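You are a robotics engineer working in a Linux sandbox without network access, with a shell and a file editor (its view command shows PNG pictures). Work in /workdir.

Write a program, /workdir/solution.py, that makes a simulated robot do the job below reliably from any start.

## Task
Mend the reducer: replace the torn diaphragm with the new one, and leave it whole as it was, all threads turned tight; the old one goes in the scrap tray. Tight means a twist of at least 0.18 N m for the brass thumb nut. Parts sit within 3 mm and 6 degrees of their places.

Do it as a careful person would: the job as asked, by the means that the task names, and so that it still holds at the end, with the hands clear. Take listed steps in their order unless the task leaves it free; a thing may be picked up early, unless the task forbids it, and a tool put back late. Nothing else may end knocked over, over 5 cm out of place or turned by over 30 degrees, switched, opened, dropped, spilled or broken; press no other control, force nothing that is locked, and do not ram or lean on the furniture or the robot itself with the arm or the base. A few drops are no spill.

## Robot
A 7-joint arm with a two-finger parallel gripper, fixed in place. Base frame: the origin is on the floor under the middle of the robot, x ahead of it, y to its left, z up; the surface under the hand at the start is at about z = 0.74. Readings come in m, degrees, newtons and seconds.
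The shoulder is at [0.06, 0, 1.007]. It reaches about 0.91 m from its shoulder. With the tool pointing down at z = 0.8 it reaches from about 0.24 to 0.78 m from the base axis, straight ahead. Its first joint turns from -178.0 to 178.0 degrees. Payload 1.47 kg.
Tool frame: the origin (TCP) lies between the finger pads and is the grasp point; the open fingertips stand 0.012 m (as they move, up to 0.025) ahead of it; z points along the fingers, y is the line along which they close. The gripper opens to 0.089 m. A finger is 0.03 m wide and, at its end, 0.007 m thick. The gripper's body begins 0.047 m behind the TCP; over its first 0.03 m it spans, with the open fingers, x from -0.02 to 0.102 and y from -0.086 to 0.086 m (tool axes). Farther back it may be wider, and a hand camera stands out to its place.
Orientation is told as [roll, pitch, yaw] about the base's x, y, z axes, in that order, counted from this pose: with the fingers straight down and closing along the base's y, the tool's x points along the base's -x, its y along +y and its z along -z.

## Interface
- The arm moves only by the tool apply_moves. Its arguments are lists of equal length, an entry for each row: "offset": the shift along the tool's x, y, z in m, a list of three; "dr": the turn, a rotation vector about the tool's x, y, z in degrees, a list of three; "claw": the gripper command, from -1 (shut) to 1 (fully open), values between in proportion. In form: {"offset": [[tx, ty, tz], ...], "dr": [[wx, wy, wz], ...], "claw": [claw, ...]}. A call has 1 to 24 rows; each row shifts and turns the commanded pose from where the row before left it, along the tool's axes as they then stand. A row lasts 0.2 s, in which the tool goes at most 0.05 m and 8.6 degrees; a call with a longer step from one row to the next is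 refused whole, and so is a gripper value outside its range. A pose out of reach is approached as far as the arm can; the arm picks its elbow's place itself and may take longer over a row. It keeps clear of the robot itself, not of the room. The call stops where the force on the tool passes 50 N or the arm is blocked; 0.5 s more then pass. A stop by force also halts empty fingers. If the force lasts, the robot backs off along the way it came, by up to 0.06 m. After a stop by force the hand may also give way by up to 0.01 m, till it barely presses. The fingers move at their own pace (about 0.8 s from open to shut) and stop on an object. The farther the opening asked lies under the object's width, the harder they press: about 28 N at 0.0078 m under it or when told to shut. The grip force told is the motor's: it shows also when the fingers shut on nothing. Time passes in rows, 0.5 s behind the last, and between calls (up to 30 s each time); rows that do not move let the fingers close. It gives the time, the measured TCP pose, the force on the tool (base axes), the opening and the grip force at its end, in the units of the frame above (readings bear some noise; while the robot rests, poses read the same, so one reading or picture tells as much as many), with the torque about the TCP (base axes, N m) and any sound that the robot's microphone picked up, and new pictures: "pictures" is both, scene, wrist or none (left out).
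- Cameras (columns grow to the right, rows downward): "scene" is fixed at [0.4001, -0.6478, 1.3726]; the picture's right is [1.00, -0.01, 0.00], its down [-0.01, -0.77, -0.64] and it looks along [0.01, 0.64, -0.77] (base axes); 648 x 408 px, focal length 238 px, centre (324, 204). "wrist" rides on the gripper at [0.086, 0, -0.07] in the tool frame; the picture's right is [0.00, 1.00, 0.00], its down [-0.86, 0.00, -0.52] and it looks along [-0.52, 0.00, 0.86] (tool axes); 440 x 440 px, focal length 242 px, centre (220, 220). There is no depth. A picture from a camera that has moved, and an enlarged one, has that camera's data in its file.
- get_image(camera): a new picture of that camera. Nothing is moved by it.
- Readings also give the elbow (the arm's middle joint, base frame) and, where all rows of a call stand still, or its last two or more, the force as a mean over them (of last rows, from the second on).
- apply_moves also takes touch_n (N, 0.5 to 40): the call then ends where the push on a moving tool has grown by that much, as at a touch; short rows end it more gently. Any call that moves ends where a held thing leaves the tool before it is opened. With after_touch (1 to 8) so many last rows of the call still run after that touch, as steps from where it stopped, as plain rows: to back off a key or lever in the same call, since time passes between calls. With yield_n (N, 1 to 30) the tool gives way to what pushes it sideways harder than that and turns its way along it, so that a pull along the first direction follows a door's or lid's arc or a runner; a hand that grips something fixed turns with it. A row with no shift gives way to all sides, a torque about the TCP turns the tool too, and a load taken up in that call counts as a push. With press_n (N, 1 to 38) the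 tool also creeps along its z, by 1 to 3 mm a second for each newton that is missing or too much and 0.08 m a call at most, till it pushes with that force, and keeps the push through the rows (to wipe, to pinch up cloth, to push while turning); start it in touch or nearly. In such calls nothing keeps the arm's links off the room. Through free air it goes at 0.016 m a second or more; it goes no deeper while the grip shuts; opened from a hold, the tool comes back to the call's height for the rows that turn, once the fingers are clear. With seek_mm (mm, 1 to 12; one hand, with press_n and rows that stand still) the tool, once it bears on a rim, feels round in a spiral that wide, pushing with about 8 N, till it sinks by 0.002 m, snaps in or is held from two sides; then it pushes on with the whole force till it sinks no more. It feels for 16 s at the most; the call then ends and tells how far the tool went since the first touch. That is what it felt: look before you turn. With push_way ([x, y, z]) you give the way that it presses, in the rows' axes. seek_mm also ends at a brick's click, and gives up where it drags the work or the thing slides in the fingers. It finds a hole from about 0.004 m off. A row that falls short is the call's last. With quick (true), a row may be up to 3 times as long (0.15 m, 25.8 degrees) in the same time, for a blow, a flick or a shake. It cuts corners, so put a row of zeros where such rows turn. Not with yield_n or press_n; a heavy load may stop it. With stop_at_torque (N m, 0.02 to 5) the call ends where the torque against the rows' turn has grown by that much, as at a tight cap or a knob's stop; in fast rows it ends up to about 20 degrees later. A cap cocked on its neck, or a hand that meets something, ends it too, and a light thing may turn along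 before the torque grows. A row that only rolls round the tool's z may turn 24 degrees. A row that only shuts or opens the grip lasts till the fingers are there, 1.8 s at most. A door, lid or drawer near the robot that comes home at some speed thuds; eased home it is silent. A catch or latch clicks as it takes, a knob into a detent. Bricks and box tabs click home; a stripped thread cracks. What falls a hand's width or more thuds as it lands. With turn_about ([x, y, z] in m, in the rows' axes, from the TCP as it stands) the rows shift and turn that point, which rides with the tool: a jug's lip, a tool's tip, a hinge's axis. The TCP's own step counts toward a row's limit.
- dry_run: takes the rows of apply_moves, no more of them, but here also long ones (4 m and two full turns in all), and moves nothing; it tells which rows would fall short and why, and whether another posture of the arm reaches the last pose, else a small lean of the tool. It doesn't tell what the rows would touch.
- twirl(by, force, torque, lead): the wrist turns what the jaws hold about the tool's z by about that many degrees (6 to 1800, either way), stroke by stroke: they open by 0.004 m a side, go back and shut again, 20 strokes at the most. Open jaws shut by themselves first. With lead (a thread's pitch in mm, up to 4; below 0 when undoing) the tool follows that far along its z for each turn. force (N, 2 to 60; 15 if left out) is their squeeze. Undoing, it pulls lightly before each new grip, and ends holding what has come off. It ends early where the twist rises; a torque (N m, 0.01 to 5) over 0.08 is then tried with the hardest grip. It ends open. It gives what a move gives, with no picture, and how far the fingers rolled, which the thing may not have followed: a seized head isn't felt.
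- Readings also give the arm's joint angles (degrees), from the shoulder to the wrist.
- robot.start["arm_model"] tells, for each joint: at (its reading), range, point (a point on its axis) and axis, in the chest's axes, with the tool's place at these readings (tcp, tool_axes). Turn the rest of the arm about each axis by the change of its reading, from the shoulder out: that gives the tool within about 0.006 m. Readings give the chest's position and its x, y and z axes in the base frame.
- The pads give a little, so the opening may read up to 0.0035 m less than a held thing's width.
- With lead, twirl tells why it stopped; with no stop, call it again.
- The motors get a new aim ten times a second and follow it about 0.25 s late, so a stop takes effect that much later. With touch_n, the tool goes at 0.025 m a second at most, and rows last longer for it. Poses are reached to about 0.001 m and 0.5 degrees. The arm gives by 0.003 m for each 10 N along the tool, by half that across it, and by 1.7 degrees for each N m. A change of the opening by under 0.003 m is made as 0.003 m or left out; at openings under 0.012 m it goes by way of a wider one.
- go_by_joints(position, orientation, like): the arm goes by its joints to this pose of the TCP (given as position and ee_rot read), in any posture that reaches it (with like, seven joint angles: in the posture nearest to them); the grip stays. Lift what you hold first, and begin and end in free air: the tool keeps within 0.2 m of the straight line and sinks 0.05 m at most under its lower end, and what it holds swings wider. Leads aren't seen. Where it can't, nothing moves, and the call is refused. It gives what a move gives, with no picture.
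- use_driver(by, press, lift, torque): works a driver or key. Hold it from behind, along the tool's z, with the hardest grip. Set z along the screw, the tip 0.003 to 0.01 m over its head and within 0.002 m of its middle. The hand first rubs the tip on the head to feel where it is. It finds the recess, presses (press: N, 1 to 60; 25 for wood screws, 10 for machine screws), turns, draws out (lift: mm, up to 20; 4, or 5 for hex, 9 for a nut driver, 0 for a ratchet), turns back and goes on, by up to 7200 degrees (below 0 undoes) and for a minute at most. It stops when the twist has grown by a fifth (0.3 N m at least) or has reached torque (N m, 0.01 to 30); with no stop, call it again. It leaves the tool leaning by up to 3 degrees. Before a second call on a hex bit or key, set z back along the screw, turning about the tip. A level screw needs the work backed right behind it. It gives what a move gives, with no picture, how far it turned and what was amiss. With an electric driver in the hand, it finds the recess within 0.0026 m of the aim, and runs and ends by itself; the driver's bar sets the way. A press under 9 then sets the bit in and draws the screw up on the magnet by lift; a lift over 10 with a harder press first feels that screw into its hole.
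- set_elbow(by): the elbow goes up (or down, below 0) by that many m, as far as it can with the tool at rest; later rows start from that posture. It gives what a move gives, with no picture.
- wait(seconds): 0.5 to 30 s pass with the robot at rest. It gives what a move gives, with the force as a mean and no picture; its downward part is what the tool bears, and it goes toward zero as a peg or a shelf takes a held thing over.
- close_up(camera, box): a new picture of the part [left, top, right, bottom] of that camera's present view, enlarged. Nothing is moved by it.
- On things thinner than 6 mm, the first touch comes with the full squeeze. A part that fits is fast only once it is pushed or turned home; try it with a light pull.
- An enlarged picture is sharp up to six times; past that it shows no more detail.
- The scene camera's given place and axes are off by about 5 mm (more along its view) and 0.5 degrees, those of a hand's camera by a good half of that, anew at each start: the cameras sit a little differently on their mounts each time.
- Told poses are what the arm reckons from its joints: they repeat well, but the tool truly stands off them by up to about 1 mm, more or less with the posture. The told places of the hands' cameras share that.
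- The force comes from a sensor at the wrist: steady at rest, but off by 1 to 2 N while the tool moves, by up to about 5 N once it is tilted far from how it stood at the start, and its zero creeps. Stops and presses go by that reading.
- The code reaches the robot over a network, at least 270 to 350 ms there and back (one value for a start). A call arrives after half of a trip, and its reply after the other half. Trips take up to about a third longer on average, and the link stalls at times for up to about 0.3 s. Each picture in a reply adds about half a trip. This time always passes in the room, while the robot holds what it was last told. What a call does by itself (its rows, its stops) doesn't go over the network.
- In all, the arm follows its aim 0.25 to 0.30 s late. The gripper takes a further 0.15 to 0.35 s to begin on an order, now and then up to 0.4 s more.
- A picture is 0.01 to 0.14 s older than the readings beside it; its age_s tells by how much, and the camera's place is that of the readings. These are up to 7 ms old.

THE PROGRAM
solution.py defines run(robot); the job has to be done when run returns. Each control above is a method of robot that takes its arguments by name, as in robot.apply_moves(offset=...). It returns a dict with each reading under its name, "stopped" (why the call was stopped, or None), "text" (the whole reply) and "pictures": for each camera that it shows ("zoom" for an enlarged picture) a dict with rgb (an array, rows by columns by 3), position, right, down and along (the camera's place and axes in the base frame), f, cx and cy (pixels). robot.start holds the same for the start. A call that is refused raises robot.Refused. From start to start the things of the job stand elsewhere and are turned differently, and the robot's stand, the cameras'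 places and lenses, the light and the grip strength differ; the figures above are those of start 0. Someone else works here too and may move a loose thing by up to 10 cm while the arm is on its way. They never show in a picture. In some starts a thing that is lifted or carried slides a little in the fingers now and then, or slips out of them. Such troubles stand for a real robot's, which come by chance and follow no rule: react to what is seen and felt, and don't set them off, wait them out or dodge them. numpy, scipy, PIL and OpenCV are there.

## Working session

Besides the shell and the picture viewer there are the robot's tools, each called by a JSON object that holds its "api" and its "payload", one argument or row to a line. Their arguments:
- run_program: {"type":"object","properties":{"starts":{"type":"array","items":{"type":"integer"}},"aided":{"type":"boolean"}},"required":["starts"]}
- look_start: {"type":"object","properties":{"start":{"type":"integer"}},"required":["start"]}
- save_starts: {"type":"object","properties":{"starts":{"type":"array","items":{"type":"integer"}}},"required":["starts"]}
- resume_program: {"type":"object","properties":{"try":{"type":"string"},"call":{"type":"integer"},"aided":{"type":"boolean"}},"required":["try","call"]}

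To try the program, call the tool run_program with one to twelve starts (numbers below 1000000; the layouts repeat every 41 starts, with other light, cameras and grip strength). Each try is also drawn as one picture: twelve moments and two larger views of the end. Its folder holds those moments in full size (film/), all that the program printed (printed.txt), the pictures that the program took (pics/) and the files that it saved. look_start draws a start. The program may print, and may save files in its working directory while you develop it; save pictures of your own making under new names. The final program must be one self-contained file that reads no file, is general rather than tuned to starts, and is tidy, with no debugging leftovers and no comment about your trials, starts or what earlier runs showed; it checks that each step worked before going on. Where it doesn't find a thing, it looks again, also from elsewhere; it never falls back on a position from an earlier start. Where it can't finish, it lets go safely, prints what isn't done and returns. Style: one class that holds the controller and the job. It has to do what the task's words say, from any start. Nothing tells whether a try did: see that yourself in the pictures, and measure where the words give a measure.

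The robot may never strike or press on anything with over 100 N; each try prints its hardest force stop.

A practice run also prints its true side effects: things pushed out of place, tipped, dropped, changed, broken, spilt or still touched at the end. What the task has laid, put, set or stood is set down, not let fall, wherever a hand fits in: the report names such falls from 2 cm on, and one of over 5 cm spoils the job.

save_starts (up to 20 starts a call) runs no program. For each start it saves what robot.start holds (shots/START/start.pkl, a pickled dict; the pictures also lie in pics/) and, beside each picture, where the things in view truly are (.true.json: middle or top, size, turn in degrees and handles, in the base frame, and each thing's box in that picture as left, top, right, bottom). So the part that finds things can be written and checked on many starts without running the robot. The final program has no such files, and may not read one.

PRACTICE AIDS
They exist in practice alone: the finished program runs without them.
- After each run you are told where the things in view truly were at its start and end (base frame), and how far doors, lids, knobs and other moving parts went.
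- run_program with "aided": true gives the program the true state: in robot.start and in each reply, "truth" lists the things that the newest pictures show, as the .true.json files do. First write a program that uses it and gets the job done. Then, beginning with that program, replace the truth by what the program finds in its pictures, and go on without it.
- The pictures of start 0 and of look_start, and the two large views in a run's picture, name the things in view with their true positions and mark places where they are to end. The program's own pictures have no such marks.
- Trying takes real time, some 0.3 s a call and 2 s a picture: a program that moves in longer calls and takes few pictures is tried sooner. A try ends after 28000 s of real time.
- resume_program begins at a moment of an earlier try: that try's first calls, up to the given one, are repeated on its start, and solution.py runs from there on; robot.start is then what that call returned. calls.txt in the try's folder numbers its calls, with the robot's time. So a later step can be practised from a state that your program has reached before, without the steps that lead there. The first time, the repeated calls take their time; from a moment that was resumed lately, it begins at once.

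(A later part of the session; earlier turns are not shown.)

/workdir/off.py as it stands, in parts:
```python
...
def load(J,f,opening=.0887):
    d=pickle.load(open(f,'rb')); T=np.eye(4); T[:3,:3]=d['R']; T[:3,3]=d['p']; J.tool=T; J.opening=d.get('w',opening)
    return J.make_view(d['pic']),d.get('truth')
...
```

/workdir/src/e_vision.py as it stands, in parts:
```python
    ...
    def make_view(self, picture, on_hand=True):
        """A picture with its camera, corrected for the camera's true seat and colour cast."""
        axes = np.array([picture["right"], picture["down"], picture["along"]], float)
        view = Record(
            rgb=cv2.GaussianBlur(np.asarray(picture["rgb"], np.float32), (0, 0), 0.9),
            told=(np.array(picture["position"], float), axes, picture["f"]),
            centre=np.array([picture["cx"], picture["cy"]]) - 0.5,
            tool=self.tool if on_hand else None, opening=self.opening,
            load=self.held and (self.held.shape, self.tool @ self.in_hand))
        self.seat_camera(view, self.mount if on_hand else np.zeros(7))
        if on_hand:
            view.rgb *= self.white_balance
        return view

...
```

{"api": "run_program", "payload": {
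  "starts": [30,31,32,33,34,35,36,37,38,39,40]
}}

```text
start 30: the program ran to its end; ended at 1864 s after 800 calls; force stops 0; side effects: none; picture: runs/035_start30/film.png
truly, at the start (base frame, m): diaphragm middle [0.728, 0.187, 0.751], turned 75.0 degrees; reducer cover middle [0.723, 0.0, 0.827], turned -90.0 degrees; brass thumb nut middle [0.77, 0.0, 0.817], turned -90.0 degrees; brass thumb nut middle [0.68, 0.052, 0.817], turned -90.0 degrees; brass thumb nut middle [0.68, -0.052, 0.817], turned -90.0 degrees; torn diaphragm middle [0.723, 0.0, 0.809], turned -90.0 degrees; scrap top [0.782, -0.224, 0.744], turned -92.0 degrees; temperature sensor middle [0.69, 0.384, 0.765], turned -90.0 degrees
truly, at the end (base frame, m): diaphragm middle [0.704, 0.011, 0.809], turned 30.0 degrees; reducer cover middle [0.723, 0.0, 0.827], turned -90.0 degrees; brass thumb nut middle [0.77, 0.0, 0.817], turned -22.0 degrees; brass thumb nut middle [0.68, 0.052, 0.817], turned 113.0 degrees; brass thumb nut middle [0.68, -0.052, 0.817], turned 106.0 degrees; torn diaphragm middle [0.786, -0.236, 0.755], turned -108.0 degrees; scrap top [0.782, -0.224, 0.744], turned -92.0 degrees; scrap tray middle [0.782, -0.224, 0.757], turned -92.0 degrees; reducer leaflet middle [1.032, 0.024, 0.873], turned -83.0 degrees
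truly, parts that move: brown carton back top flap turns from 90 (shut) to 0 (open) degrees: 0 at the start, 0 to 0 on the way, 0 at the end
The far thumb nut is tightened to 0.30 N m.
The left thumb nut is tightened to 0.30 N m.
The right thumb nut is tightened to 0.29 N m.
The diaphragm is replaced and the reducer is whole and tight.

start 31: the program ran to its end; ended at 1530 s after 672 calls; force stops 0; side effects: none; picture: runs/035_start31/film.png
truly, at the start (base frame, m): diaphragm middle [0.603, 0.34, 0.751], turned -66.0 degrees; reducer cover middle [0.673, 0.1, 0.827], turned -90.0 degrees; brass thumb nut middle [0.72, 0.1, 0.817], turned -90.0 degrees; brass thumb nut middle [0.63, 0.152, 0.817], turned -90.0 degrees; brass thumb nut middle [0.63, 0.048, 0.817], turned -90.0 degrees; torn diaphragm middle [0.673, 0.1, 0.809], turned -90.0 degrees; scrap top [0.73, -0.111, 0.744], turned -87.0 degrees; carton leaflet middle [0.795, -0.326, 0.873], turned 0.0 degrees; scrap tray middle [0.73, -0.111, 0.757], turned -87.0 degrees
truly, at the end (base frame, m): diaphragm middle [0.672, 0.1, 0.809], turned -90.0 degrees; reducer cover middle [0.672, 0.1, 0.827], turned -90.0 degrees; brass thumb nut middle [0.72, 0.1, 0.817], turned 122.0 degrees; brass thumb nut middle [0.63, 0.152, 0.817], turned 98.0 degrees; brass thumb nut middle [0.63, 0.048, 0.817], turned 115.0 degrees; torn diaphragm middle [0.738, -0.127, 0.755], turned -110.0 degrees; scrap top [0.73, -0.111, 0.744], turned -87.0 degrees; scrap tray middle [0.73, -0.111, 0.757], turned -87.0 degrees; reducer leaflet middle [0.96, 0.139, 0.873], turned -86.0 degrees; temperature sensor middle [0.64, 0.484, 0.765], turned -90.0 degrees
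truly, parts that move: brown carton front top flap turns from 90 (shut) to 0 (open) degrees: 0 at the start, 0 to 0 on the way, 0 at the end; brown carton left top flap turns from 90 (shut) to 0 (open) degrees: 0 at the start, 0 to 0 on the way, 0 at the end
The far thumb nut is tightened to 0.30 N m.
The left thumb nut is tightened to 0.31 N m.
The right thumb nut is tightened to 0.30 N m.
The diaphragm is replaced and the reducer is whole and tight.

start 32: the program ran to its end; ended at 1489 s after 648 calls; force stops 0; side effects: none; picture: runs/035_start32/film.png
truly, at the start (base frame, m): diaphragm middle [0.762, 0.341, 0.751], turned 127.0 degrees; reducer cover middle [0.673, 0.15, 0.827], turned -90.0 degrees; brass thumb nut middle [0.72, 0.15, 0.817], turned -90.0 degrees; brass thumb nut middle [0.63, 0.202, 0.817], turned -90.0 degrees; brass thumb nut middle [0.63, 0.098, 0.817], turned -90.0 degrees; torn diaphragm middle [0.673, 0.15, 0.809], turned -90.0 degrees; scrap top [0.775, -0.049, 0.744], turned -99.0 degrees
truly, at the end (base frame, m): diaphragm middle [0.654, 0.139, 0.809], turned 150.0 degrees; reducer cover middle [0.673, 0.149, 0.827], turned -90.0 degrees; brass thumb nut middle [0.72, 0.15, 0.817], turned 111.0 degrees; brass thumb nut middle [0.63, 0.202, 0.817], turned 108.0 degrees; brass thumb nut middle [0.63, 0.098, 0.817], turned 120.0 degrees; torn diaphragm middle [0.778, -0.053, 0.755], turned -104.0 degrees; scrap top [0.775, -0.056, 0.744], turned -98.0 degrees; scrap tray middle [0.775, -0.056, 0.757], turned -98.0 degrees; reducer leaflet middle [1.006, 0.154, 0.873], turned -92.0 degrees
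The far thumb nut is tightened to 0.28 N m.
The left thumb nut is tightened to 0.29 N m.
The right thumb nut is tightened to 0.30 N m.
The diaphragm is replaced and the reducer is whole and tight.

start 33: the program ran to its end; ended at 1847 s after 771 calls; force stops 0; side effects: none; picture: runs/035_start33/film.png
truly, at the start (base frame, m): diaphragm middle [0.464, 0.173, 0.751], turned 120.0 degrees; reducer cover middle [0.723, 0.2, 0.827], turned -90.0 degrees; brass thumb nut middle [0.77, 0.2, 0.817], turned -90.0 degrees; brass thumb nut middle [0.68, 0.252, 0.817], turned -90.0 degrees; brass thumb nut middle [0.68, 0.148, 0.817], turned -90.0 degrees; scrap top [0.765, 0.012, 0.744], turned -86.0 degrees
truly, at the end (base frame, m): diaphragm middle [0.704, 0.189, 0.809], turned 150.0 degrees; reducer cover middle [0.723, 0.2, 0.827], turned -90.0 degrees; brass thumb nut middle [0.77, 0.2, 0.817], turned -7.0 degrees; brass thumb nut middle [0.68, 0.252, 0.817], turned 103.0 degrees; brass thumb nut middle [0.68, 0.148, 0.817], turned 98.0 degrees; torn diaphragm middle [0.775, -0.001, 0.755], turned -104.0 degrees; scrap top [0.765, 0.012, 0.744], turned -86.0 degrees; scrap tray middle [0.765, 0.012, 0.757], turned -86.0 degrees; reducer leaflet middle [1.087, 0.109, 0.873], turned -81.0 degrees
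The far thumb nut is tightened to 0.29 N m.
The left thumb nut is tightened to 0.28 N m.
The right thumb nut is tightened to 0.30 N m.
The diaphragm is replaced and the reducer is whole and tight.

start 34: the program ran to its end; ended at 1808 s after 772 calls; force stops 0; side effects: none; picture: runs/035_start34/film.png
truly, at the start (base frame, m): diaphragm middle [0.693, 0.323, 0.751], turned -10.0 degrees; reducer cover middle [0.723, 0.15, 0.827], turned -90.0 degrees; brass thumb nut middle [0.77, 0.15, 0.817], turned -90.0 degrees; brass thumb nut middle [0.68, 0.202, 0.817], turned -90.0 degrees; brass thumb nut middle [0.68, 0.098, 0.817], turned -90.0 degrees; torn diaphragm middle [0.723, 0.15, 0.809], turned -90.0 degrees; scrap top [0.736, -0.043, 0.744], turned -87.0 degrees
truly, at the end (base frame, m): diaphragm middle [0.704, 0.161, 0.809], turned 30.0 degrees; reducer cover middle [0.723, 0.15, 0.827], turned -90.0 degrees; brass thumb nut middle [0.77, 0.15, 0.817], turned -11.0 degrees; brass thumb nut middle [0.68, 0.202, 0.817], turned 104.0 degrees; brass thumb nut middle [0.68, 0.098, 0.817], turned 118.0 degrees; torn diaphragm middle [0.743, -0.056, 0.755], turned -106.0 degrees; scrap top [0.736, -0.043, 0.744], turned -87.0 degrees; scrap tray middle [0.736, -0.043, 0.757], turned -87.0 degrees; reducer leaflet middle [1.058, 0.046, 0.873], turned -91.0 degrees
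The far thumb nut is tightened to 0.29 N m.
The left thumb nut is tightened to 0.31 N m.
The right thumb nut is tightened to 0.28 N m.
The diaphragm is replaced and the reducer is whole and tight.

start 35: the program ran to its end; ended at 1849 s after 797 calls; force stops 0; side effects: none; picture: runs/035_start35/film.png
truly, at the start (base frame, m): diaphragm middle [0.515, 0.285, 0.751], turned 162.0 degrees; reducer cover middle [0.723, 0.2, 0.827], turned -90.0 degrees; brass thumb nut middle [0.77, 0.2, 0.817], turned -90.0 degrees; brass thumb nut middle [0.68, 0.252, 0.817], turned -90.0 degrees; brass thumb nut middle [0.68, 0.148, 0.817], turned -90.0 degrees; torn diaphragm middle [0.723, 0.2, 0.809], turned -90.0 degrees; scrap top [0.762, 0.002, 0.744], turned -84.0 degrees
truly, at the end (base frame, m): diaphragm middle [0.704, 0.189, 0.809], turned 150.0 degrees; reducer cover middle [0.722, 0.2, 0.827], turned -90.0 degrees; brass thumb nut middle [0.77, 0.2, 0.817], turned -5.0 degrees; brass thumb nut middle [0.68, 0.252, 0.817], turned 101.0 degrees; brass thumb nut middle [0.68, 0.148, 0.817], turned 111.0 degrees; torn diaphragm middle [0.771, -0.014, 0.755], turned -105.0 degrees; scrap top [0.755, 0.002, 0.744], turned -84.0 degrees; scrap tray middle [0.755, 0.002, 0.757], turned -84.0 degrees; reducer leaflet middle [1.047, 0.135, 0.873], turned -87.0 degrees
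truly, parts that move: brown carton left top flap turns from 90 (shut) to 0 (open) degrees: 0 at the start, 0 to 0 on the way, 0 at the end; brown carton front top flap turns from 90 (shut) to 0 (open) degrees: 0 at the start, 0 to 0 on the way, 0 at the end
The far thumb nut is tightened to 0.29 N m.
The left thumb nut is tightened to 0.28 N m.
The right thumb nut is tightened to 0.30 N m.
The diaphragm is replaced and the reducer is whole and tight.

start 36: the program ran to its end; ended at 1854 s after 798 calls; force stops 0; side effects: none; picture: runs/035_start36/film.png
truly, at the start (base frame, m): diaphragm middle [0.658, 0.232, 0.751], turned -43.0 degrees; reducer cover middle [0.723, 0.05, 0.827], turned -90.0 degrees; brass thumb nut middle [0.77, 0.05, 0.817], turned -90.0 degrees; brass thumb nut middle [0.68, 0.102, 0.817], turned -90.0 degrees; brass thumb nut middle [0.68, -0.002, 0.817], turned -90.0 degrees; scrap top [0.766, -0.146, 0.744], turned -85.0 degrees; scrap tray middle [0.766, -0.146, 0.757], turned -85.0 degrees
truly, at the end (base frame, m): diaphragm middle [0.722, 0.049, 0.809], turned -90.0 degrees; reducer cover middle [0.723, 0.05, 0.827], turned -90.0 degrees; brass thumb nut middle [0.77, 0.05, 0.817], turned -15.0 degrees; brass thumb nut middle [0.68, 0.102, 0.817], turned -82.0 degrees; brass thumb nut middle [0.68, -0.002, 0.817], turned 110.0 degrees; torn diaphragm middle [0.775, -0.161, 0.755], turned -108.0 degrees; scrap top [0.767, -0.146, 0.744], turned -85.0 degrees; scrap tray middle [0.767, -0.146, 0.757], turned -85.0 degrees; reducer leaflet middle [1.031, 0.035, 0.873], turned -100.0 degrees; temperature sensor middle [0.69, 0.434, 0.765], turned -90.0 degrees
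Trying again: the left thumb nut slipped out of the fingers.
The far thumb nut is tightened to 0.30 N m.
The left thumb nut is tightened to 0.31 N m.
The right thumb nut is tightened to 0.30 N m.
The diaphragm is replaced and the reducer is whole and tight.

start 37: the program ran to its end; ended at 1917 s after 846 calls; force stops 0; side effects: none; picture: runs/035_start37/film.png
truly, at the start (base frame, m): diaphragm middle [0.385, -0.574, 0.751], turned -9.0 degrees; reducer cover middle [0.2, -0.673, 0.827], turned -180.0 degrees; brass thumb nut middle [0.2, -0.72, 0.817], turned -180.0 degrees; brass thumb nut middle [0.252, -0.63, 0.817], turned -180.0 degrees; brass thumb nut middle [0.148, -0.63, 0.817], turned -180.0 degrees; scrap top [-0.003, -0.681, 0.744], turned -177.0 degrees; nozzle set box middle [-0.44, -0.415, 0.757], turned -87.0 degrees
truly, at the end (base frame, m): diaphragm middle [0.211, -0.654, 0.809], turned -60.0 degrees; reducer cover middle [0.2, -0.673, 0.827], turned 180.0 degrees; brass thumb nut middle [0.2, -0.72, 0.817], turned -102.0 degrees; brass thumb nut middle [0.252, -0.63, 0.817], turned 15.0 degrees; brass thumb nut middle [0.148, -0.63, 0.817], turned 23.0 degrees; torn diaphragm middle [-0.017, -0.688, 0.755], turned 164.0 degrees; scrap top [-0.001, -0.682, 0.744], turned -177.0 degrees; scrap tray middle [-0.001, -0.682, 0.757], turned -177.0 degrees; reducer leaflet middle [0.184, -0.991, 0.873], turned 168.0 degrees
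Trying again: the spring seat slipped out of the fingers.
The far thumb nut is tightened to 0.29 N m.
The left thumb nut is tightened to 0.29 N m.
The right thumb nut is tightened to 0.31 N m.
The diaphragm is replaced and the reducer is whole and tight.

start 38: the program ran to its end; ended at 1596 s after 676 calls; force stops 0; side effects: none; picture: runs/035_start38/film.png
truly, at the start (base frame, m): diaphragm middle [0.618, 0.323, 0.751], turned 89.0 degrees; reducer cover middle [0.673, 0.15, 0.827], turned -90.0 degrees; brass thumb nut middle [0.72, 0.15, 0.817], turned -90.0 degrees; brass thumb nut middle [0.63, 0.202, 0.817], turned -90.0 degrees; brass thumb nut middle [0.63, 0.098, 0.817], turned -90.0 degrees; torn diaphragm middle [0.673, 0.15, 0.809], turned -90.0 degrees; scrap top [0.67, -0.04, 0.744], turned -85.0 degrees; scrap tray middle [0.67, -0.04, 0.757], turned -85.0 degrees
truly, at the end (base frame, m): diaphragm middle [0.653, 0.161, 0.809], turned 30.0 degrees; reducer cover middle [0.673, 0.15, 0.827], turned -90.0 degrees; brass thumb nut middle [0.72, 0.15, 0.817], turned 116.0 degrees; brass thumb nut middle [0.63, 0.202, 0.817], turned 95.0 degrees; brass thumb nut middle [0.63, 0.098, 0.817], turned 116.0 degrees; torn diaphragm middle [0.684, -0.054, 0.755], turned -102.0 degrees; scrap top [0.667, -0.042, 0.744], turned -85.0 degrees; scrap tray middle [0.667, -0.042, 0.757], turned -85.0 degrees; reducer leaflet middle [1.027, 0.133, 0.873], turned -86.0 degrees
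The far thumb nut is tightened to 0.28 N m.
The left thumb nut is tightened to 0.29 N m.
The right thumb nut is tightened to 0.31 N m.
The diaphragm is replaced and the reducer is whole and tight.

start 39: the program ran to its end; ended at 1554 s after 668 calls; force stops 0; side effects: none; picture: runs/035_start39/film.png
truly, at the start (base frame, m): diaphragm middle [0.515, 0.357, 0.751], turned 17.0 degrees; reducer cover middle [0.673, 0.2, 0.827], turned -90.0 degrees; brass thumb nut middle [0.72, 0.2, 0.817], turned -90.0 degrees; brass thumb nut middle [0.63, 0.252, 0.817], turned -90.0 degrees; brass thumb nut middle [0.63, 0.148, 0.817], turned -90.0 degrees; torn diaphragm middle [0.673, 0.2, 0.809], turned -90.0 degrees; scrap top [0.689, 0.008, 0.744], turned -82.0 degrees
truly, at the end (base frame, m): diaphragm middle [0.654, 0.211, 0.809], turned 30.0 degrees; reducer cover middle [0.673, 0.2, 0.827], turned -90.0 degrees; brass thumb nut middle [0.72, 0.2, 0.817], turned 110.0 degrees; brass thumb nut middle [0.63, 0.252, 0.817], turned 104.0 degrees; brass thumb nut middle [0.63, 0.148, 0.817], turned 110.0 degrees; torn diaphragm middle [0.7, -0.006, 0.755], turned -105.0 degrees; scrap top [0.689, 0.008, 0.744], turned -82.0 degrees; scrap tray middle [0.689, 0.008, 0.757], turned -82.0 degrees; reducer leaflet middle [0.984, 0.204, 0.873], turned -85.0 degrees
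truly, parts that move: brown carton left top flap turns from 90 (shut) to 0 (open) degrees: 0 at the start, 0 to 0 on the way, 0 at the end; brown carton front top flap turns from 90 (shut) to 0 (open) degrees: 0 at the start, 0 to 0 on the way, 0 at the end
The far thumb nut is tightened to 0.30 N m.
The left thumb nut is tightened to 0.31 N m.
The right thumb nut is tightened to 0.31 N m.
The diaphragm is replaced and the reducer is whole and tight.

start 40: the program ran to its end; ended at 1562 s after 676 calls; force stops 0; side effects: none; picture: runs/035_start40/film.png
truly, at the start (base frame, m): diaphragm middle [0.538, 0.302, 0.751], turned 79.0 degrees; reducer cover middle [0.673, 0.1, 0.827], turned -90.0 degrees; brass thumb nut middle [0.72, 0.1, 0.817], turned -90.0 degrees; brass thumb nut middle [0.63, 0.152, 0.817], turned -90.0 degrees; brass thumb nut middle [0.63, 0.048, 0.817], turned -90.0 degrees; torn diaphragm middle [0.673, 0.1, 0.809], turned -90.0 degrees; scrap top [0.734, -0.097, 0.744], turned -73.0 degrees
truly, at the end (base frame, m): diaphragm middle [0.654, 0.11, 0.809], turned 30.0 degrees; reducer cover middle [0.673, 0.099, 0.827], turned -90.0 degrees; brass thumb nut middle [0.72, 0.1, 0.817], turned 117.0 degrees; brass thumb nut middle [0.63, 0.152, 0.817], turned 109.0 degrees; brass thumb nut middle [0.63, 0.048, 0.817], turned 113.0 degrees; torn diaphragm middle [0.751, -0.113, 0.755], turned -108.0 degrees; scrap top [0.734, -0.097, 0.744], turned -73.0 degrees; scrap tray middle [0.734, -0.097, 0.757], turned -73.0 degrees; reducer leaflet middle [1.008, 0.067, 0.873], turned -98.0 degrees
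The far thumb nut is tightened to 0.30 N m.
The left thumb nut is tightened to 0.30 N m.
The right thumb nut is tightened to 0.29 N m.
The diaphragm is replaced and the reducer is whole and tight.
```

View /workdir/runs/035_start30/film.png

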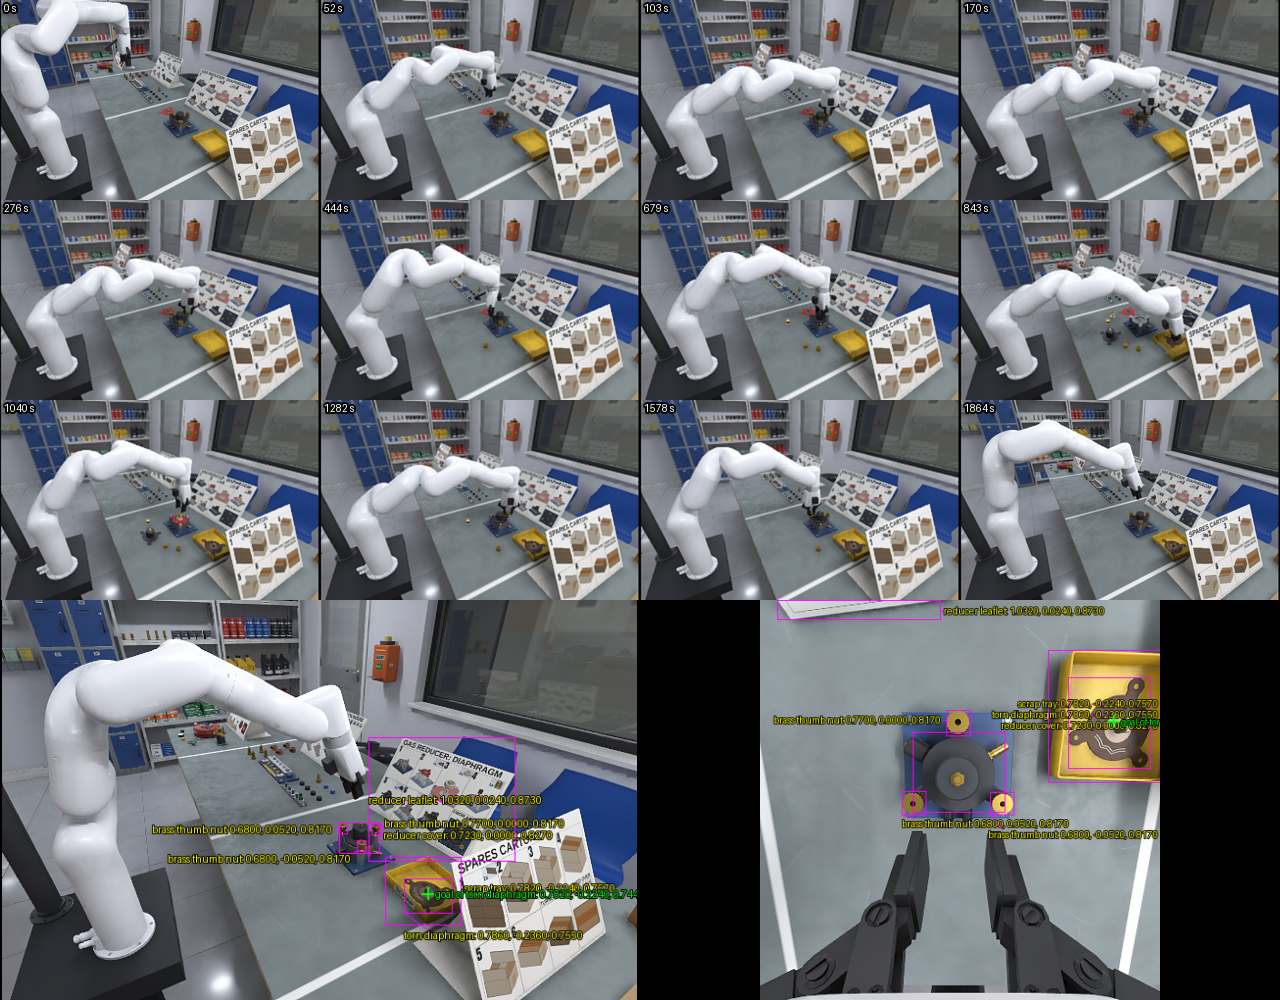

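View /workdir/runs/035_start37/film.png

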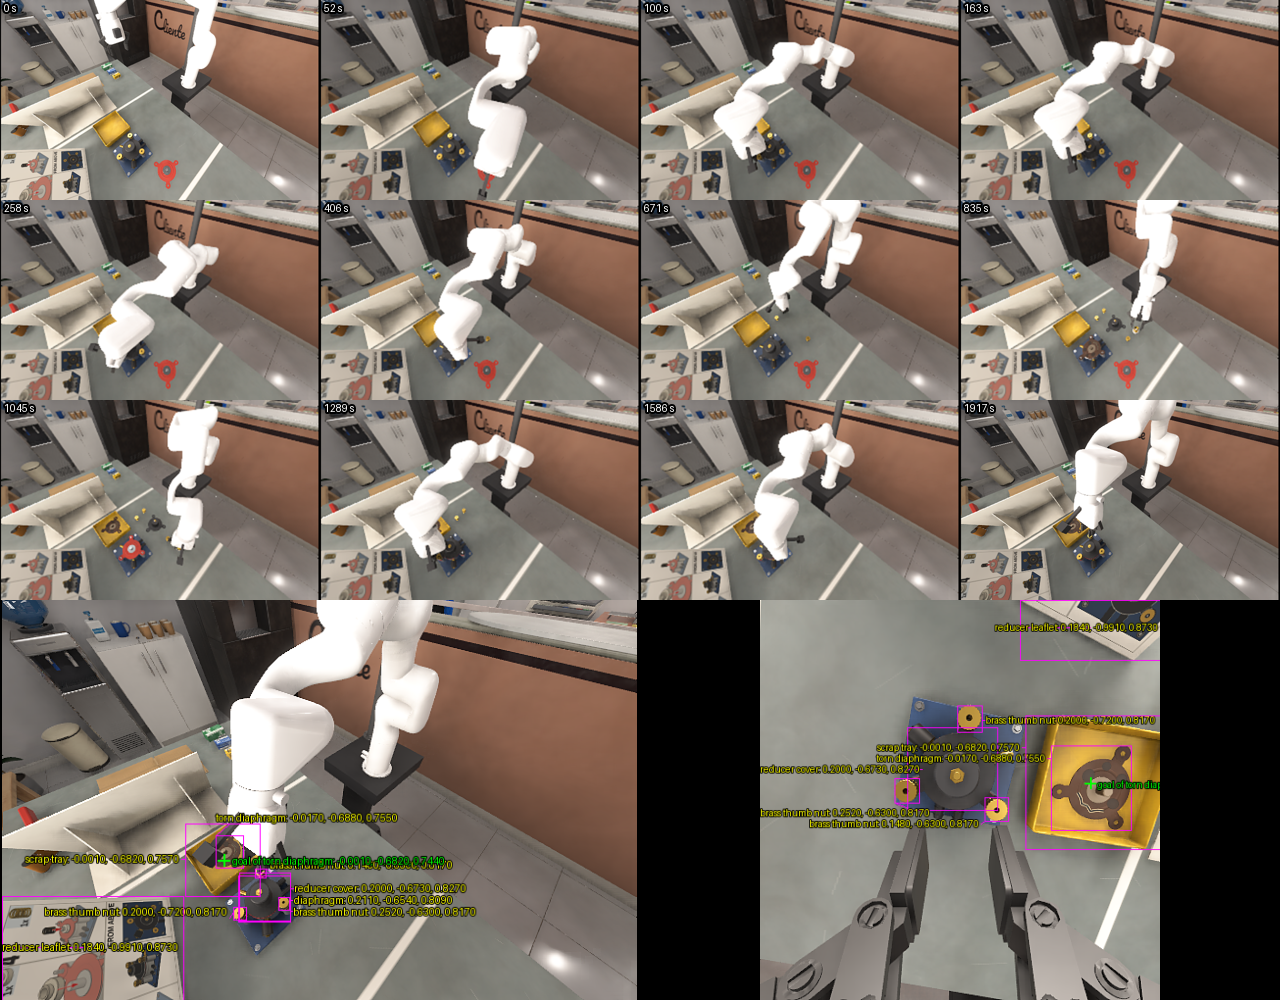

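```bash
cd /workdir && ls runs/035_start37 runs/035_start37/film && ls runs/035_start37/pics | head -8 && ls runs/035_start37/pics | wc -l && sed -n 1,30p runs/035_start37/calls.txt | cut -c1-200; cat v.py
```

```text
runs/035_start37:
calls.txt
film
film.png
pics
printed.txt
solution.py

runs/035_start37/film:
00_0s.png
01_52s.png
02_100s.png
03_163s.png
04_258s.png
05_406s.png
06_671s.png
07_835s.png
08_1045s.png
09_1289s.png
10_1586s.png
11_1917s.png
000_scene.json
000_scene.png
000_wrist.json
000_wrist.png
003_wrist.json
003_wrist.png
004_zoom.json
004_zoom.png
214
1 2.1 s go_by_joints
2 4.4 s apply_moves
3 4.7 s get_image
4 5.2 s close_up
5 6.5 s apply_moves
6 6.9 s close_up
7 8.8 s apply_moves
8 9.2 s close_up
9 11.8 s apply_moves
10 12.2 s close_up
11 15.0 s apply_moves
12 15.4 s close_up
13 19.6 s apply_moves
14 20.0 s close_up
15 24.1 s apply_moves
16 24.4 s close_up
17 27.3 s apply_moves
18 27.6 s close_up
19 30.6 s apply_moves
20 30.9 s get_image
21 34.4 s apply_moves
22 34.8 s get_image
23 38.5 s apply_moves
24 38.9 s get_image
25 39.8 s close_up
26 43.6 s apply_moves
27 44.0 s close_up
28 46.6 s apply_moves
29 46.9 s close_up
30 51.7 s apply_moves
import sys
from off import *
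J=blank(); ims=[]; sc=float(sys.argv[1]); n=int(sys.argv[2])
for a in sys.argv[3:]:
    if not a.isdigit(): run_=a; continue
    d=loadF(run_,int(a))
    for v in d.views: ims.append(draw(J,v,d.part,d.pose,sc,f'{run_[9:]} F{a} {d.share:.2f}'))
cv2.imwrite('pics/a.png',mont(ims,n))
```

```bash
cd /workdir && cat src/t_job.py src/z_main.py
```

```text
    # ---------------------------------------------------------------- the job

    def on_stud(self, part):
        return part.kind == "nut" and self.gap(part.pose[:3, 3], part.home[:3, 3]) < 0.002 and self.tilt(part.pose) < 5

    def least_lean(self, part):
        """The lean to grip a part with, so that the hand reaches where it is to go."""
        if part is self.scrap:
            return self.lean(self.choose_grasp(part, self.tray, 0))
        return self.stroke_room(part)[0] if part.kind == "nut" else 0

    def take(self, part, grasp):
        if self.on_stud(part):
            self.unscrew(part)
        else:
            self.pick(part, grasp)

    def find(self, part):
        self.locate(part)
        part.place = self.pose(np.append(part.pose[:2, 3], self.bench))

    def remove(self, part):
        """Take a part off the reducer, until it is seen on its place on the bench or in the tray."""
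        self.choose_place(part)
        for _ in range(6):
            grasp = self.locate(part, self.least_lean(part))
            if self.sits_at(part, part.place, 0.04):
                return
            self.take(part, grasp)
            self.park()
            if part is self.scrap:
                self.choose_place(part)
        raise Trouble(f"the {part.name} does not stay where it is put")

    def refit(self, part):
        """Put a part on the reducer, until it is seen sitting in its home."""
        if part.under and not part.shape.period:
            part.home = self.pose(np.append(part.under.pose[:2, 3] - part.home[:2, 3], 0)) @ part.home
        for _ in range(8):
            fell = part.astray
            grasp = self.locate(part, self.least_lean(part))
            if self.sits_at(part, part.home, 0.003 if part.kind == "spring" else 0.0022):
                return
            askew = part.under and (fell or self.gap(part.pose[:3, 3], self.base[:3, 3]) < 0.1)
            awkward = self.tilt(part.pose) > 5 or abs(self.lean(grasp) - self.least_lean(part)) > 11
            if askew or awkward and not part.shape.period and not self.on_stud(part):
                self.remove(part)
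                if askew:
                    self.refit(part.under)
                continue
            self.take(part, grasp)
            if part.kind == "nut":
                self.start_thread(part)
                self.run_down(part, 0.005)
            else:
                self.insert()
        raise Trouble(f"the {part.name} does not sit in its place")

    def remove_spring(self, spring):
        """The spring goes with its seat, unless it has fallen off."""
        if "spring" not in spring.under.kind:
            if spring.pose is None:
                spring.pose, spring.astray = spring.under.pose, True
            self.remove(spring)

    def refit_spring(self, spring):
        if spring.pose is None:
            spring.pose = spring.home
        self.refit(spring)

    def steps(self):
        """The job as a list of (what is to be done, method, part)."""
        nuts = [self.add_part(f"{which} thumb nut", "nut", "brass", (x, y, NUT_HEIGHT))
                for which, (x, y) in zip(("far", "left", "right"), STUDS)]
        old = self.add_part("torn diaphragm", "diaphragm", "brown", UP * FLANGE_HEIGHT)
        new = self.add_part("new diaphragm", "diaphragm", "red", UP * FLANGE_HEIGHT, 0.014)
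        seat = self.add_part("spring seat", "seat with spring", "white", UP * (FLANGE_HEIGHT + 0.003), 0.019, new)
        spring = self.add_part("spring", "spring", "brass", UP * (FLANGE_HEIGHT + 0.012), 0.01, seat)
        cover = self.add_part("cover", "cover", "black", UP * COVER_HEIGHT, 0.04, spring)
        self.scrap, new.grip_opening = old, SOFT_GRIP
        new.pose = spring.pose = None
        cover.place = self.free_place(cover)
        return [("find", self.find, new),
                *[("take off", self.remove, part) for part in (*nuts, cover, seat)],
                ("take off", self.remove_spring, spring),
                ("scrap", self.remove, old),
                ("fit", self.refit, new),
                ("fit", self.refit, seat),
                ("fit", self.refit_spring, spring),
                ("fit", self.refit, cover),
                *[("screw on", self.refit, nut) for nut in nuts],
                *[("tighten", self.tighten, nut) for nut in nuts]]

    def attempt(self, method, part, tries=8):
        """Do a step. After a setback, put down what the hand holds and begin the step again."""
        for left in reversed(range(tries)):
            try:
                if self.held:
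                    self.choose_place(self.held)
                    self.park()
                method(part)
                return
            except Setback as setback:
                if not left:
                    raise
                print(f"Trying again: {setback}.")

    def withdraw(self):
        """Leave the hand empty and clear of everything."""
        with suppress(Trouble, self.robot.Refused):
            if self.held:
                self.choose_place(self.held)
                self.park()
        with suppress(Trouble, self.robot.Refused):
            if self.held:
                self.move(self.raised(self.tool, -self.height_over(self.base)), 0.004, touch_n=4)
                self.release()
        with suppress(Trouble, self.robot.Refused):
            self.travel(self.vantage(self.base[:3, 3], 0.34))

    def run(self):
        steps = None
        try:
            self.find_reducer()
            self.survey_bench()
            steps = self.steps()
            while steps:
                self.attempt(*steps[0][1:])
                del steps[0]
            print("The diaphragm is replaced and the reducer is whole and tight.")
        except (Trouble, self.robot.Refused) as trouble:
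            undone = [f"{verb} the {part.name}" for verb, _, part in steps or []]
            print(f"Stopped: {trouble}. Not done: {', '.join(undone) or 'the whole job'}.")
        if self.base is not None:
            self.withdraw()


def run(robot):
    ReducerJob(robot).run()
```

```bash
cd /workdir && cat > chk.py <<'E'
import cv2, numpy as np, glob, os, json, re
ends=[];ins=[]
def lab(im,t):
    im=im.copy(); cv2.rectangle(im,(0,0),(150,20),(0,0,0),-1); cv2.putText(im,t,(3,15),0,0.5,(255,255,255),1); return im
for s in range(30,41):
    d=f'runs/035_start{s}'
    f=cv2.imread(d+'/film.png'); ends.append(lab(f[600:1000,760:1160],f'start {s}'))
    # last zoom with much red around brass centre
    best=None
    for p in sorted(glob.glob(d+'/pics/*_zoom.png')):
        im=cv2.imread(p); h=cv2.cvtColor(im,cv2.COLOR_BGR2HSV)
        red=(((h[...,0]<8)|(h[...,0]>172))&(h[...,1]>120)&(h[...,2]>90))
        H,W=red.shape
        c=h[H//3:2*H//3,W//3:2*W//3]
        brass=((c[...,0]>12)&(c[...,0]<35)&(c[...,1]>90)&(c[...,2]>70)).mean()
        if red.mean()>0.12 and brass>0.08: best=(p,im)
    print(s,best[0])
    ins.append(lab(cv2.resize(best[1],(400,400)),f'{s} '+os.path.basename(best[0])[:3]))
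def m(l):
    l=l+[np.zeros_like(l[0])]*(12-len(l)); return np.vstack([np.hstack(l[i:i+4]) for i in (0,4,8)])
cv2.imwrite('pics/ends.png',m(ends)); cv2.imwrite('pics/ins.png',m(ins))
E
python3 chk.py
```

```text
30 runs/035_start30/pics/508_zoom.png
31 runs/035_start31/pics/445_zoom.png
32 runs/035_start32/pics/430_zoom.png
33 runs/035_start33/pics/495_zoom.png
34 runs/035_start34/pics/496_zoom.png
35 runs/035_start35/pics/524_zoom.png
36 runs/035_start36/pics/519_zoom.png
37 runs/035_start37/pics/557_zoom.png
38 runs/035_start38/pics/450_zoom.png
39 runs/035_start39/pics/439_zoom.png
40 runs/035_start40/pics/443_zoom.png
```

View /workdir/pics/ends.png

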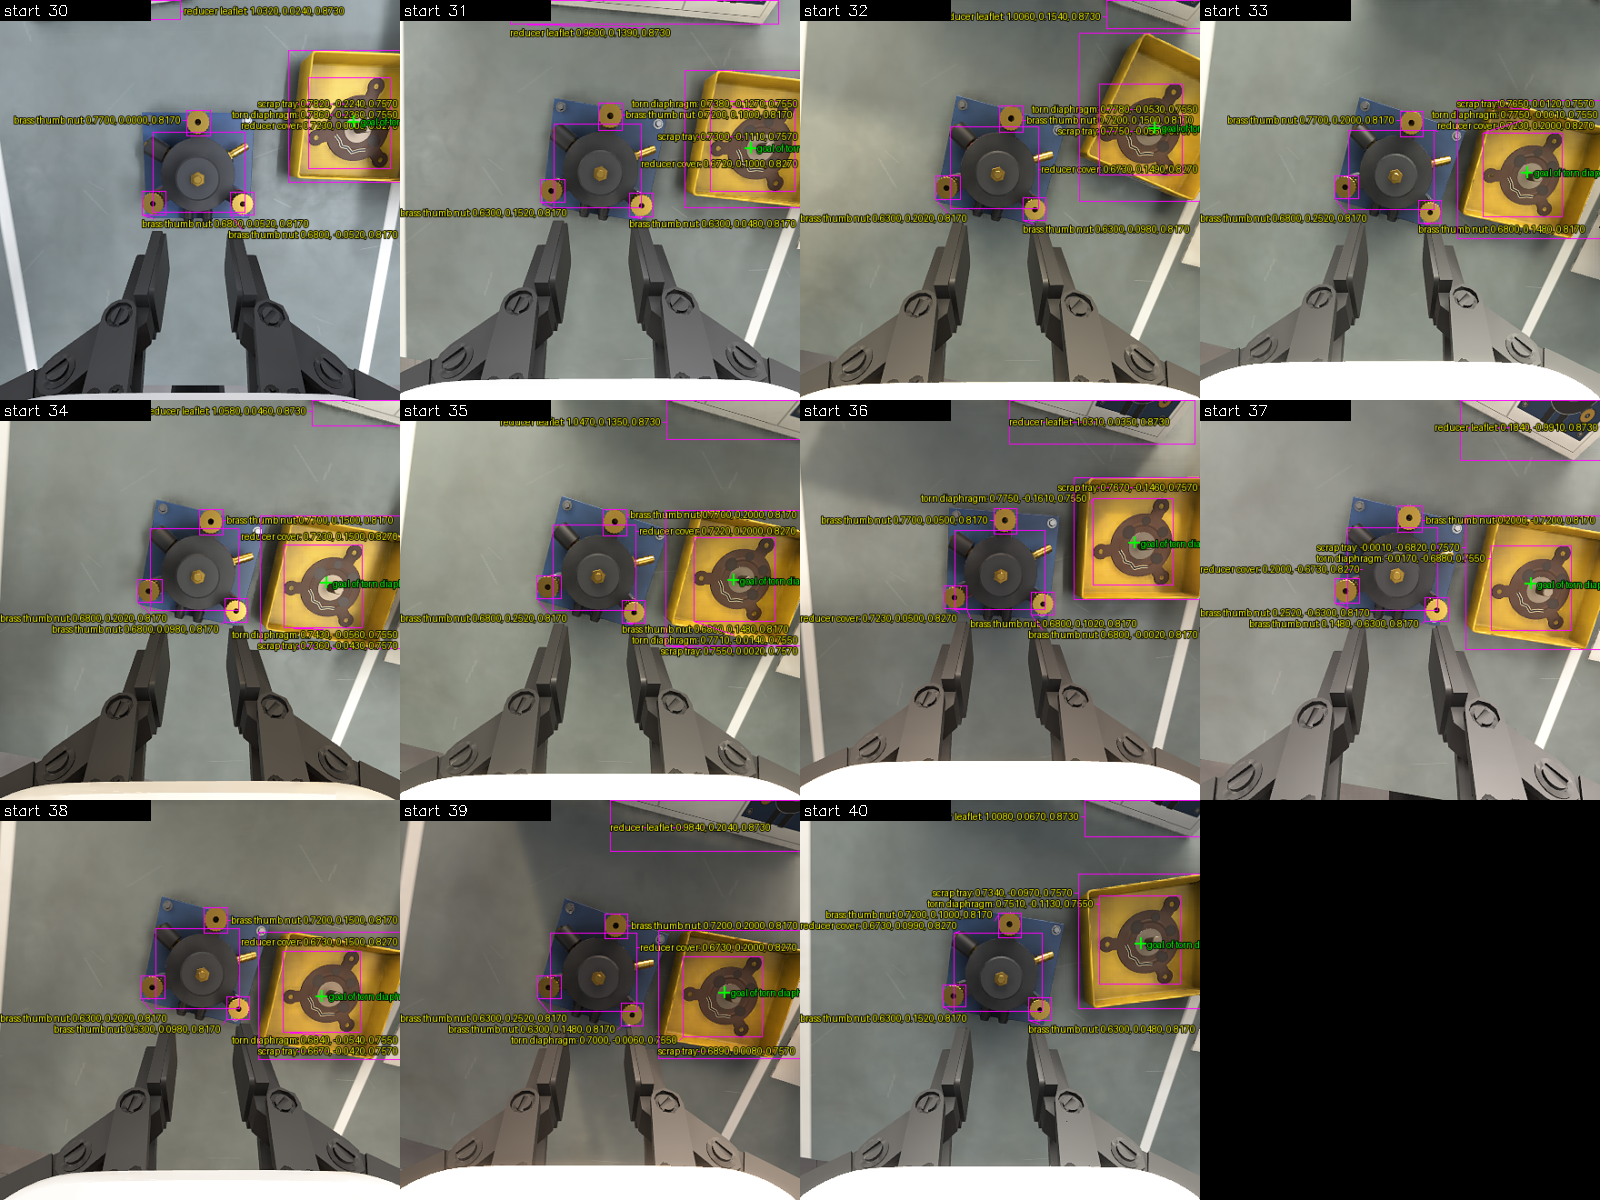

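View /workdir/pics/ins.png

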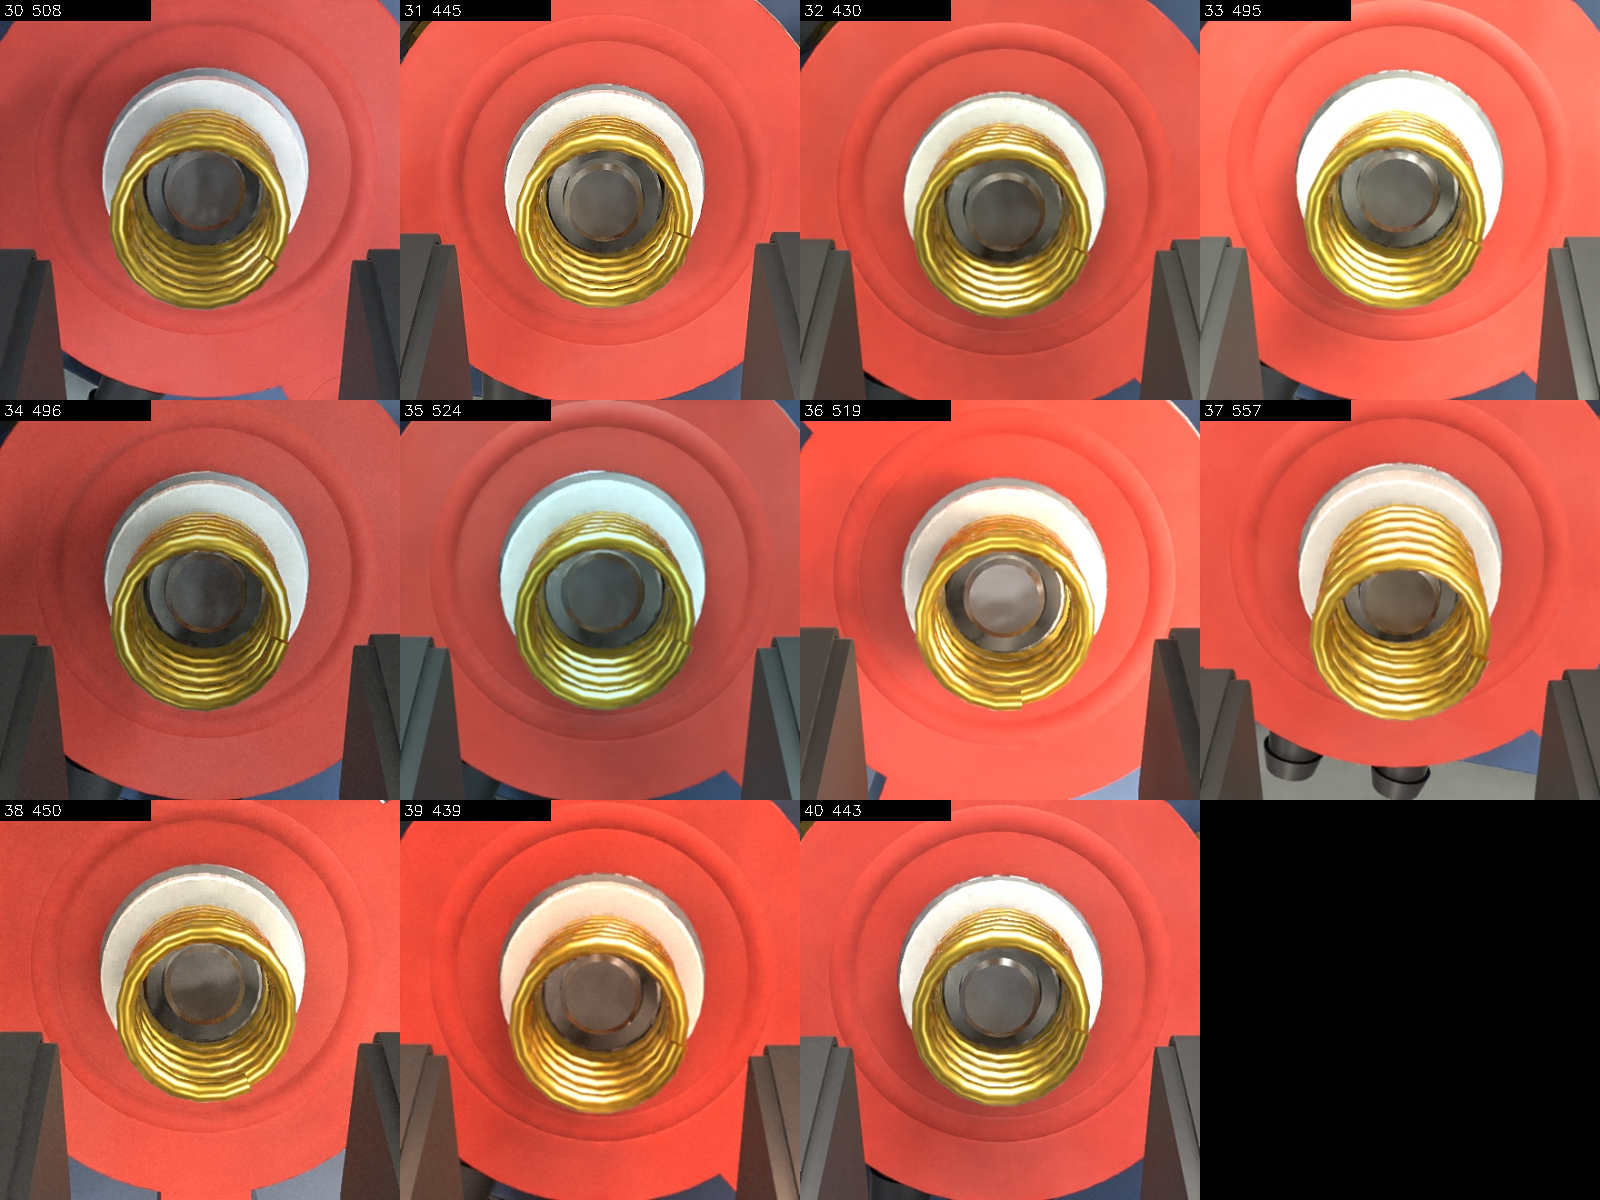

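```bash
cd /workdir && cat > chk2.py <<'E'
import cv2, numpy as np, glob, json, os
T={32:(0.775,-0.049),35:(0.762,0.002),38:(0.67,-0.04),37:(-0.003,-0.681)}
rows=[]
for s,(x,y) in T.items():
    d=f'runs/035_start{s}'
    c=json.load(open(d+'/pics/000_scene.json'))
    if s==32: print(c)
    p=np.array([x,y,0.76])-np.array(c['position'])
    z=p@np.array(c['along']); u=c['cx']+c['f']*(p@np.array(c['right']))/z; v=c['cy']+c['f']*(p@np.array(c['down']))/z
    r=int(c['f']*0.17/z)
    ims=[]
    for f in sorted(glob.glob(d+'/film/*.png')):
        im=cv2.imread(f); k=im.shape[1]/(2*c['cx'])
        crop=cv2.getRectSubPix(im,(int(2*r*k),int(2*r*k)),(u*k,v*k))
        crop=cv2.resize(crop,(260,260),interpolation=cv2.INTER_CUBIC)
        cv2.putText(crop,f'{s} '+os.path.basename(f)[3:-4],(3,15),0,0.5,(255,255,255),1); ims.append(crop)
    rows.append(np.hstack([ims[i] for i in (0,1,4,6,8,11)]))
cv2.imwrite('pics/tray.png',np.vstack(rows))
E
python3 chk2.py
```

```text
{'position': [0.2219, -0.4984, 1.3729], 'right': [0.6325, -0.7746, 0.0], 'down': [-0.5412, -0.4419, -0.7154], 'along': [0.5541, 0.4524, -0.6988], 'f': 284.1, 'cx': 324.0, 'cy': 204.0, 'age_s': 0.059}
```

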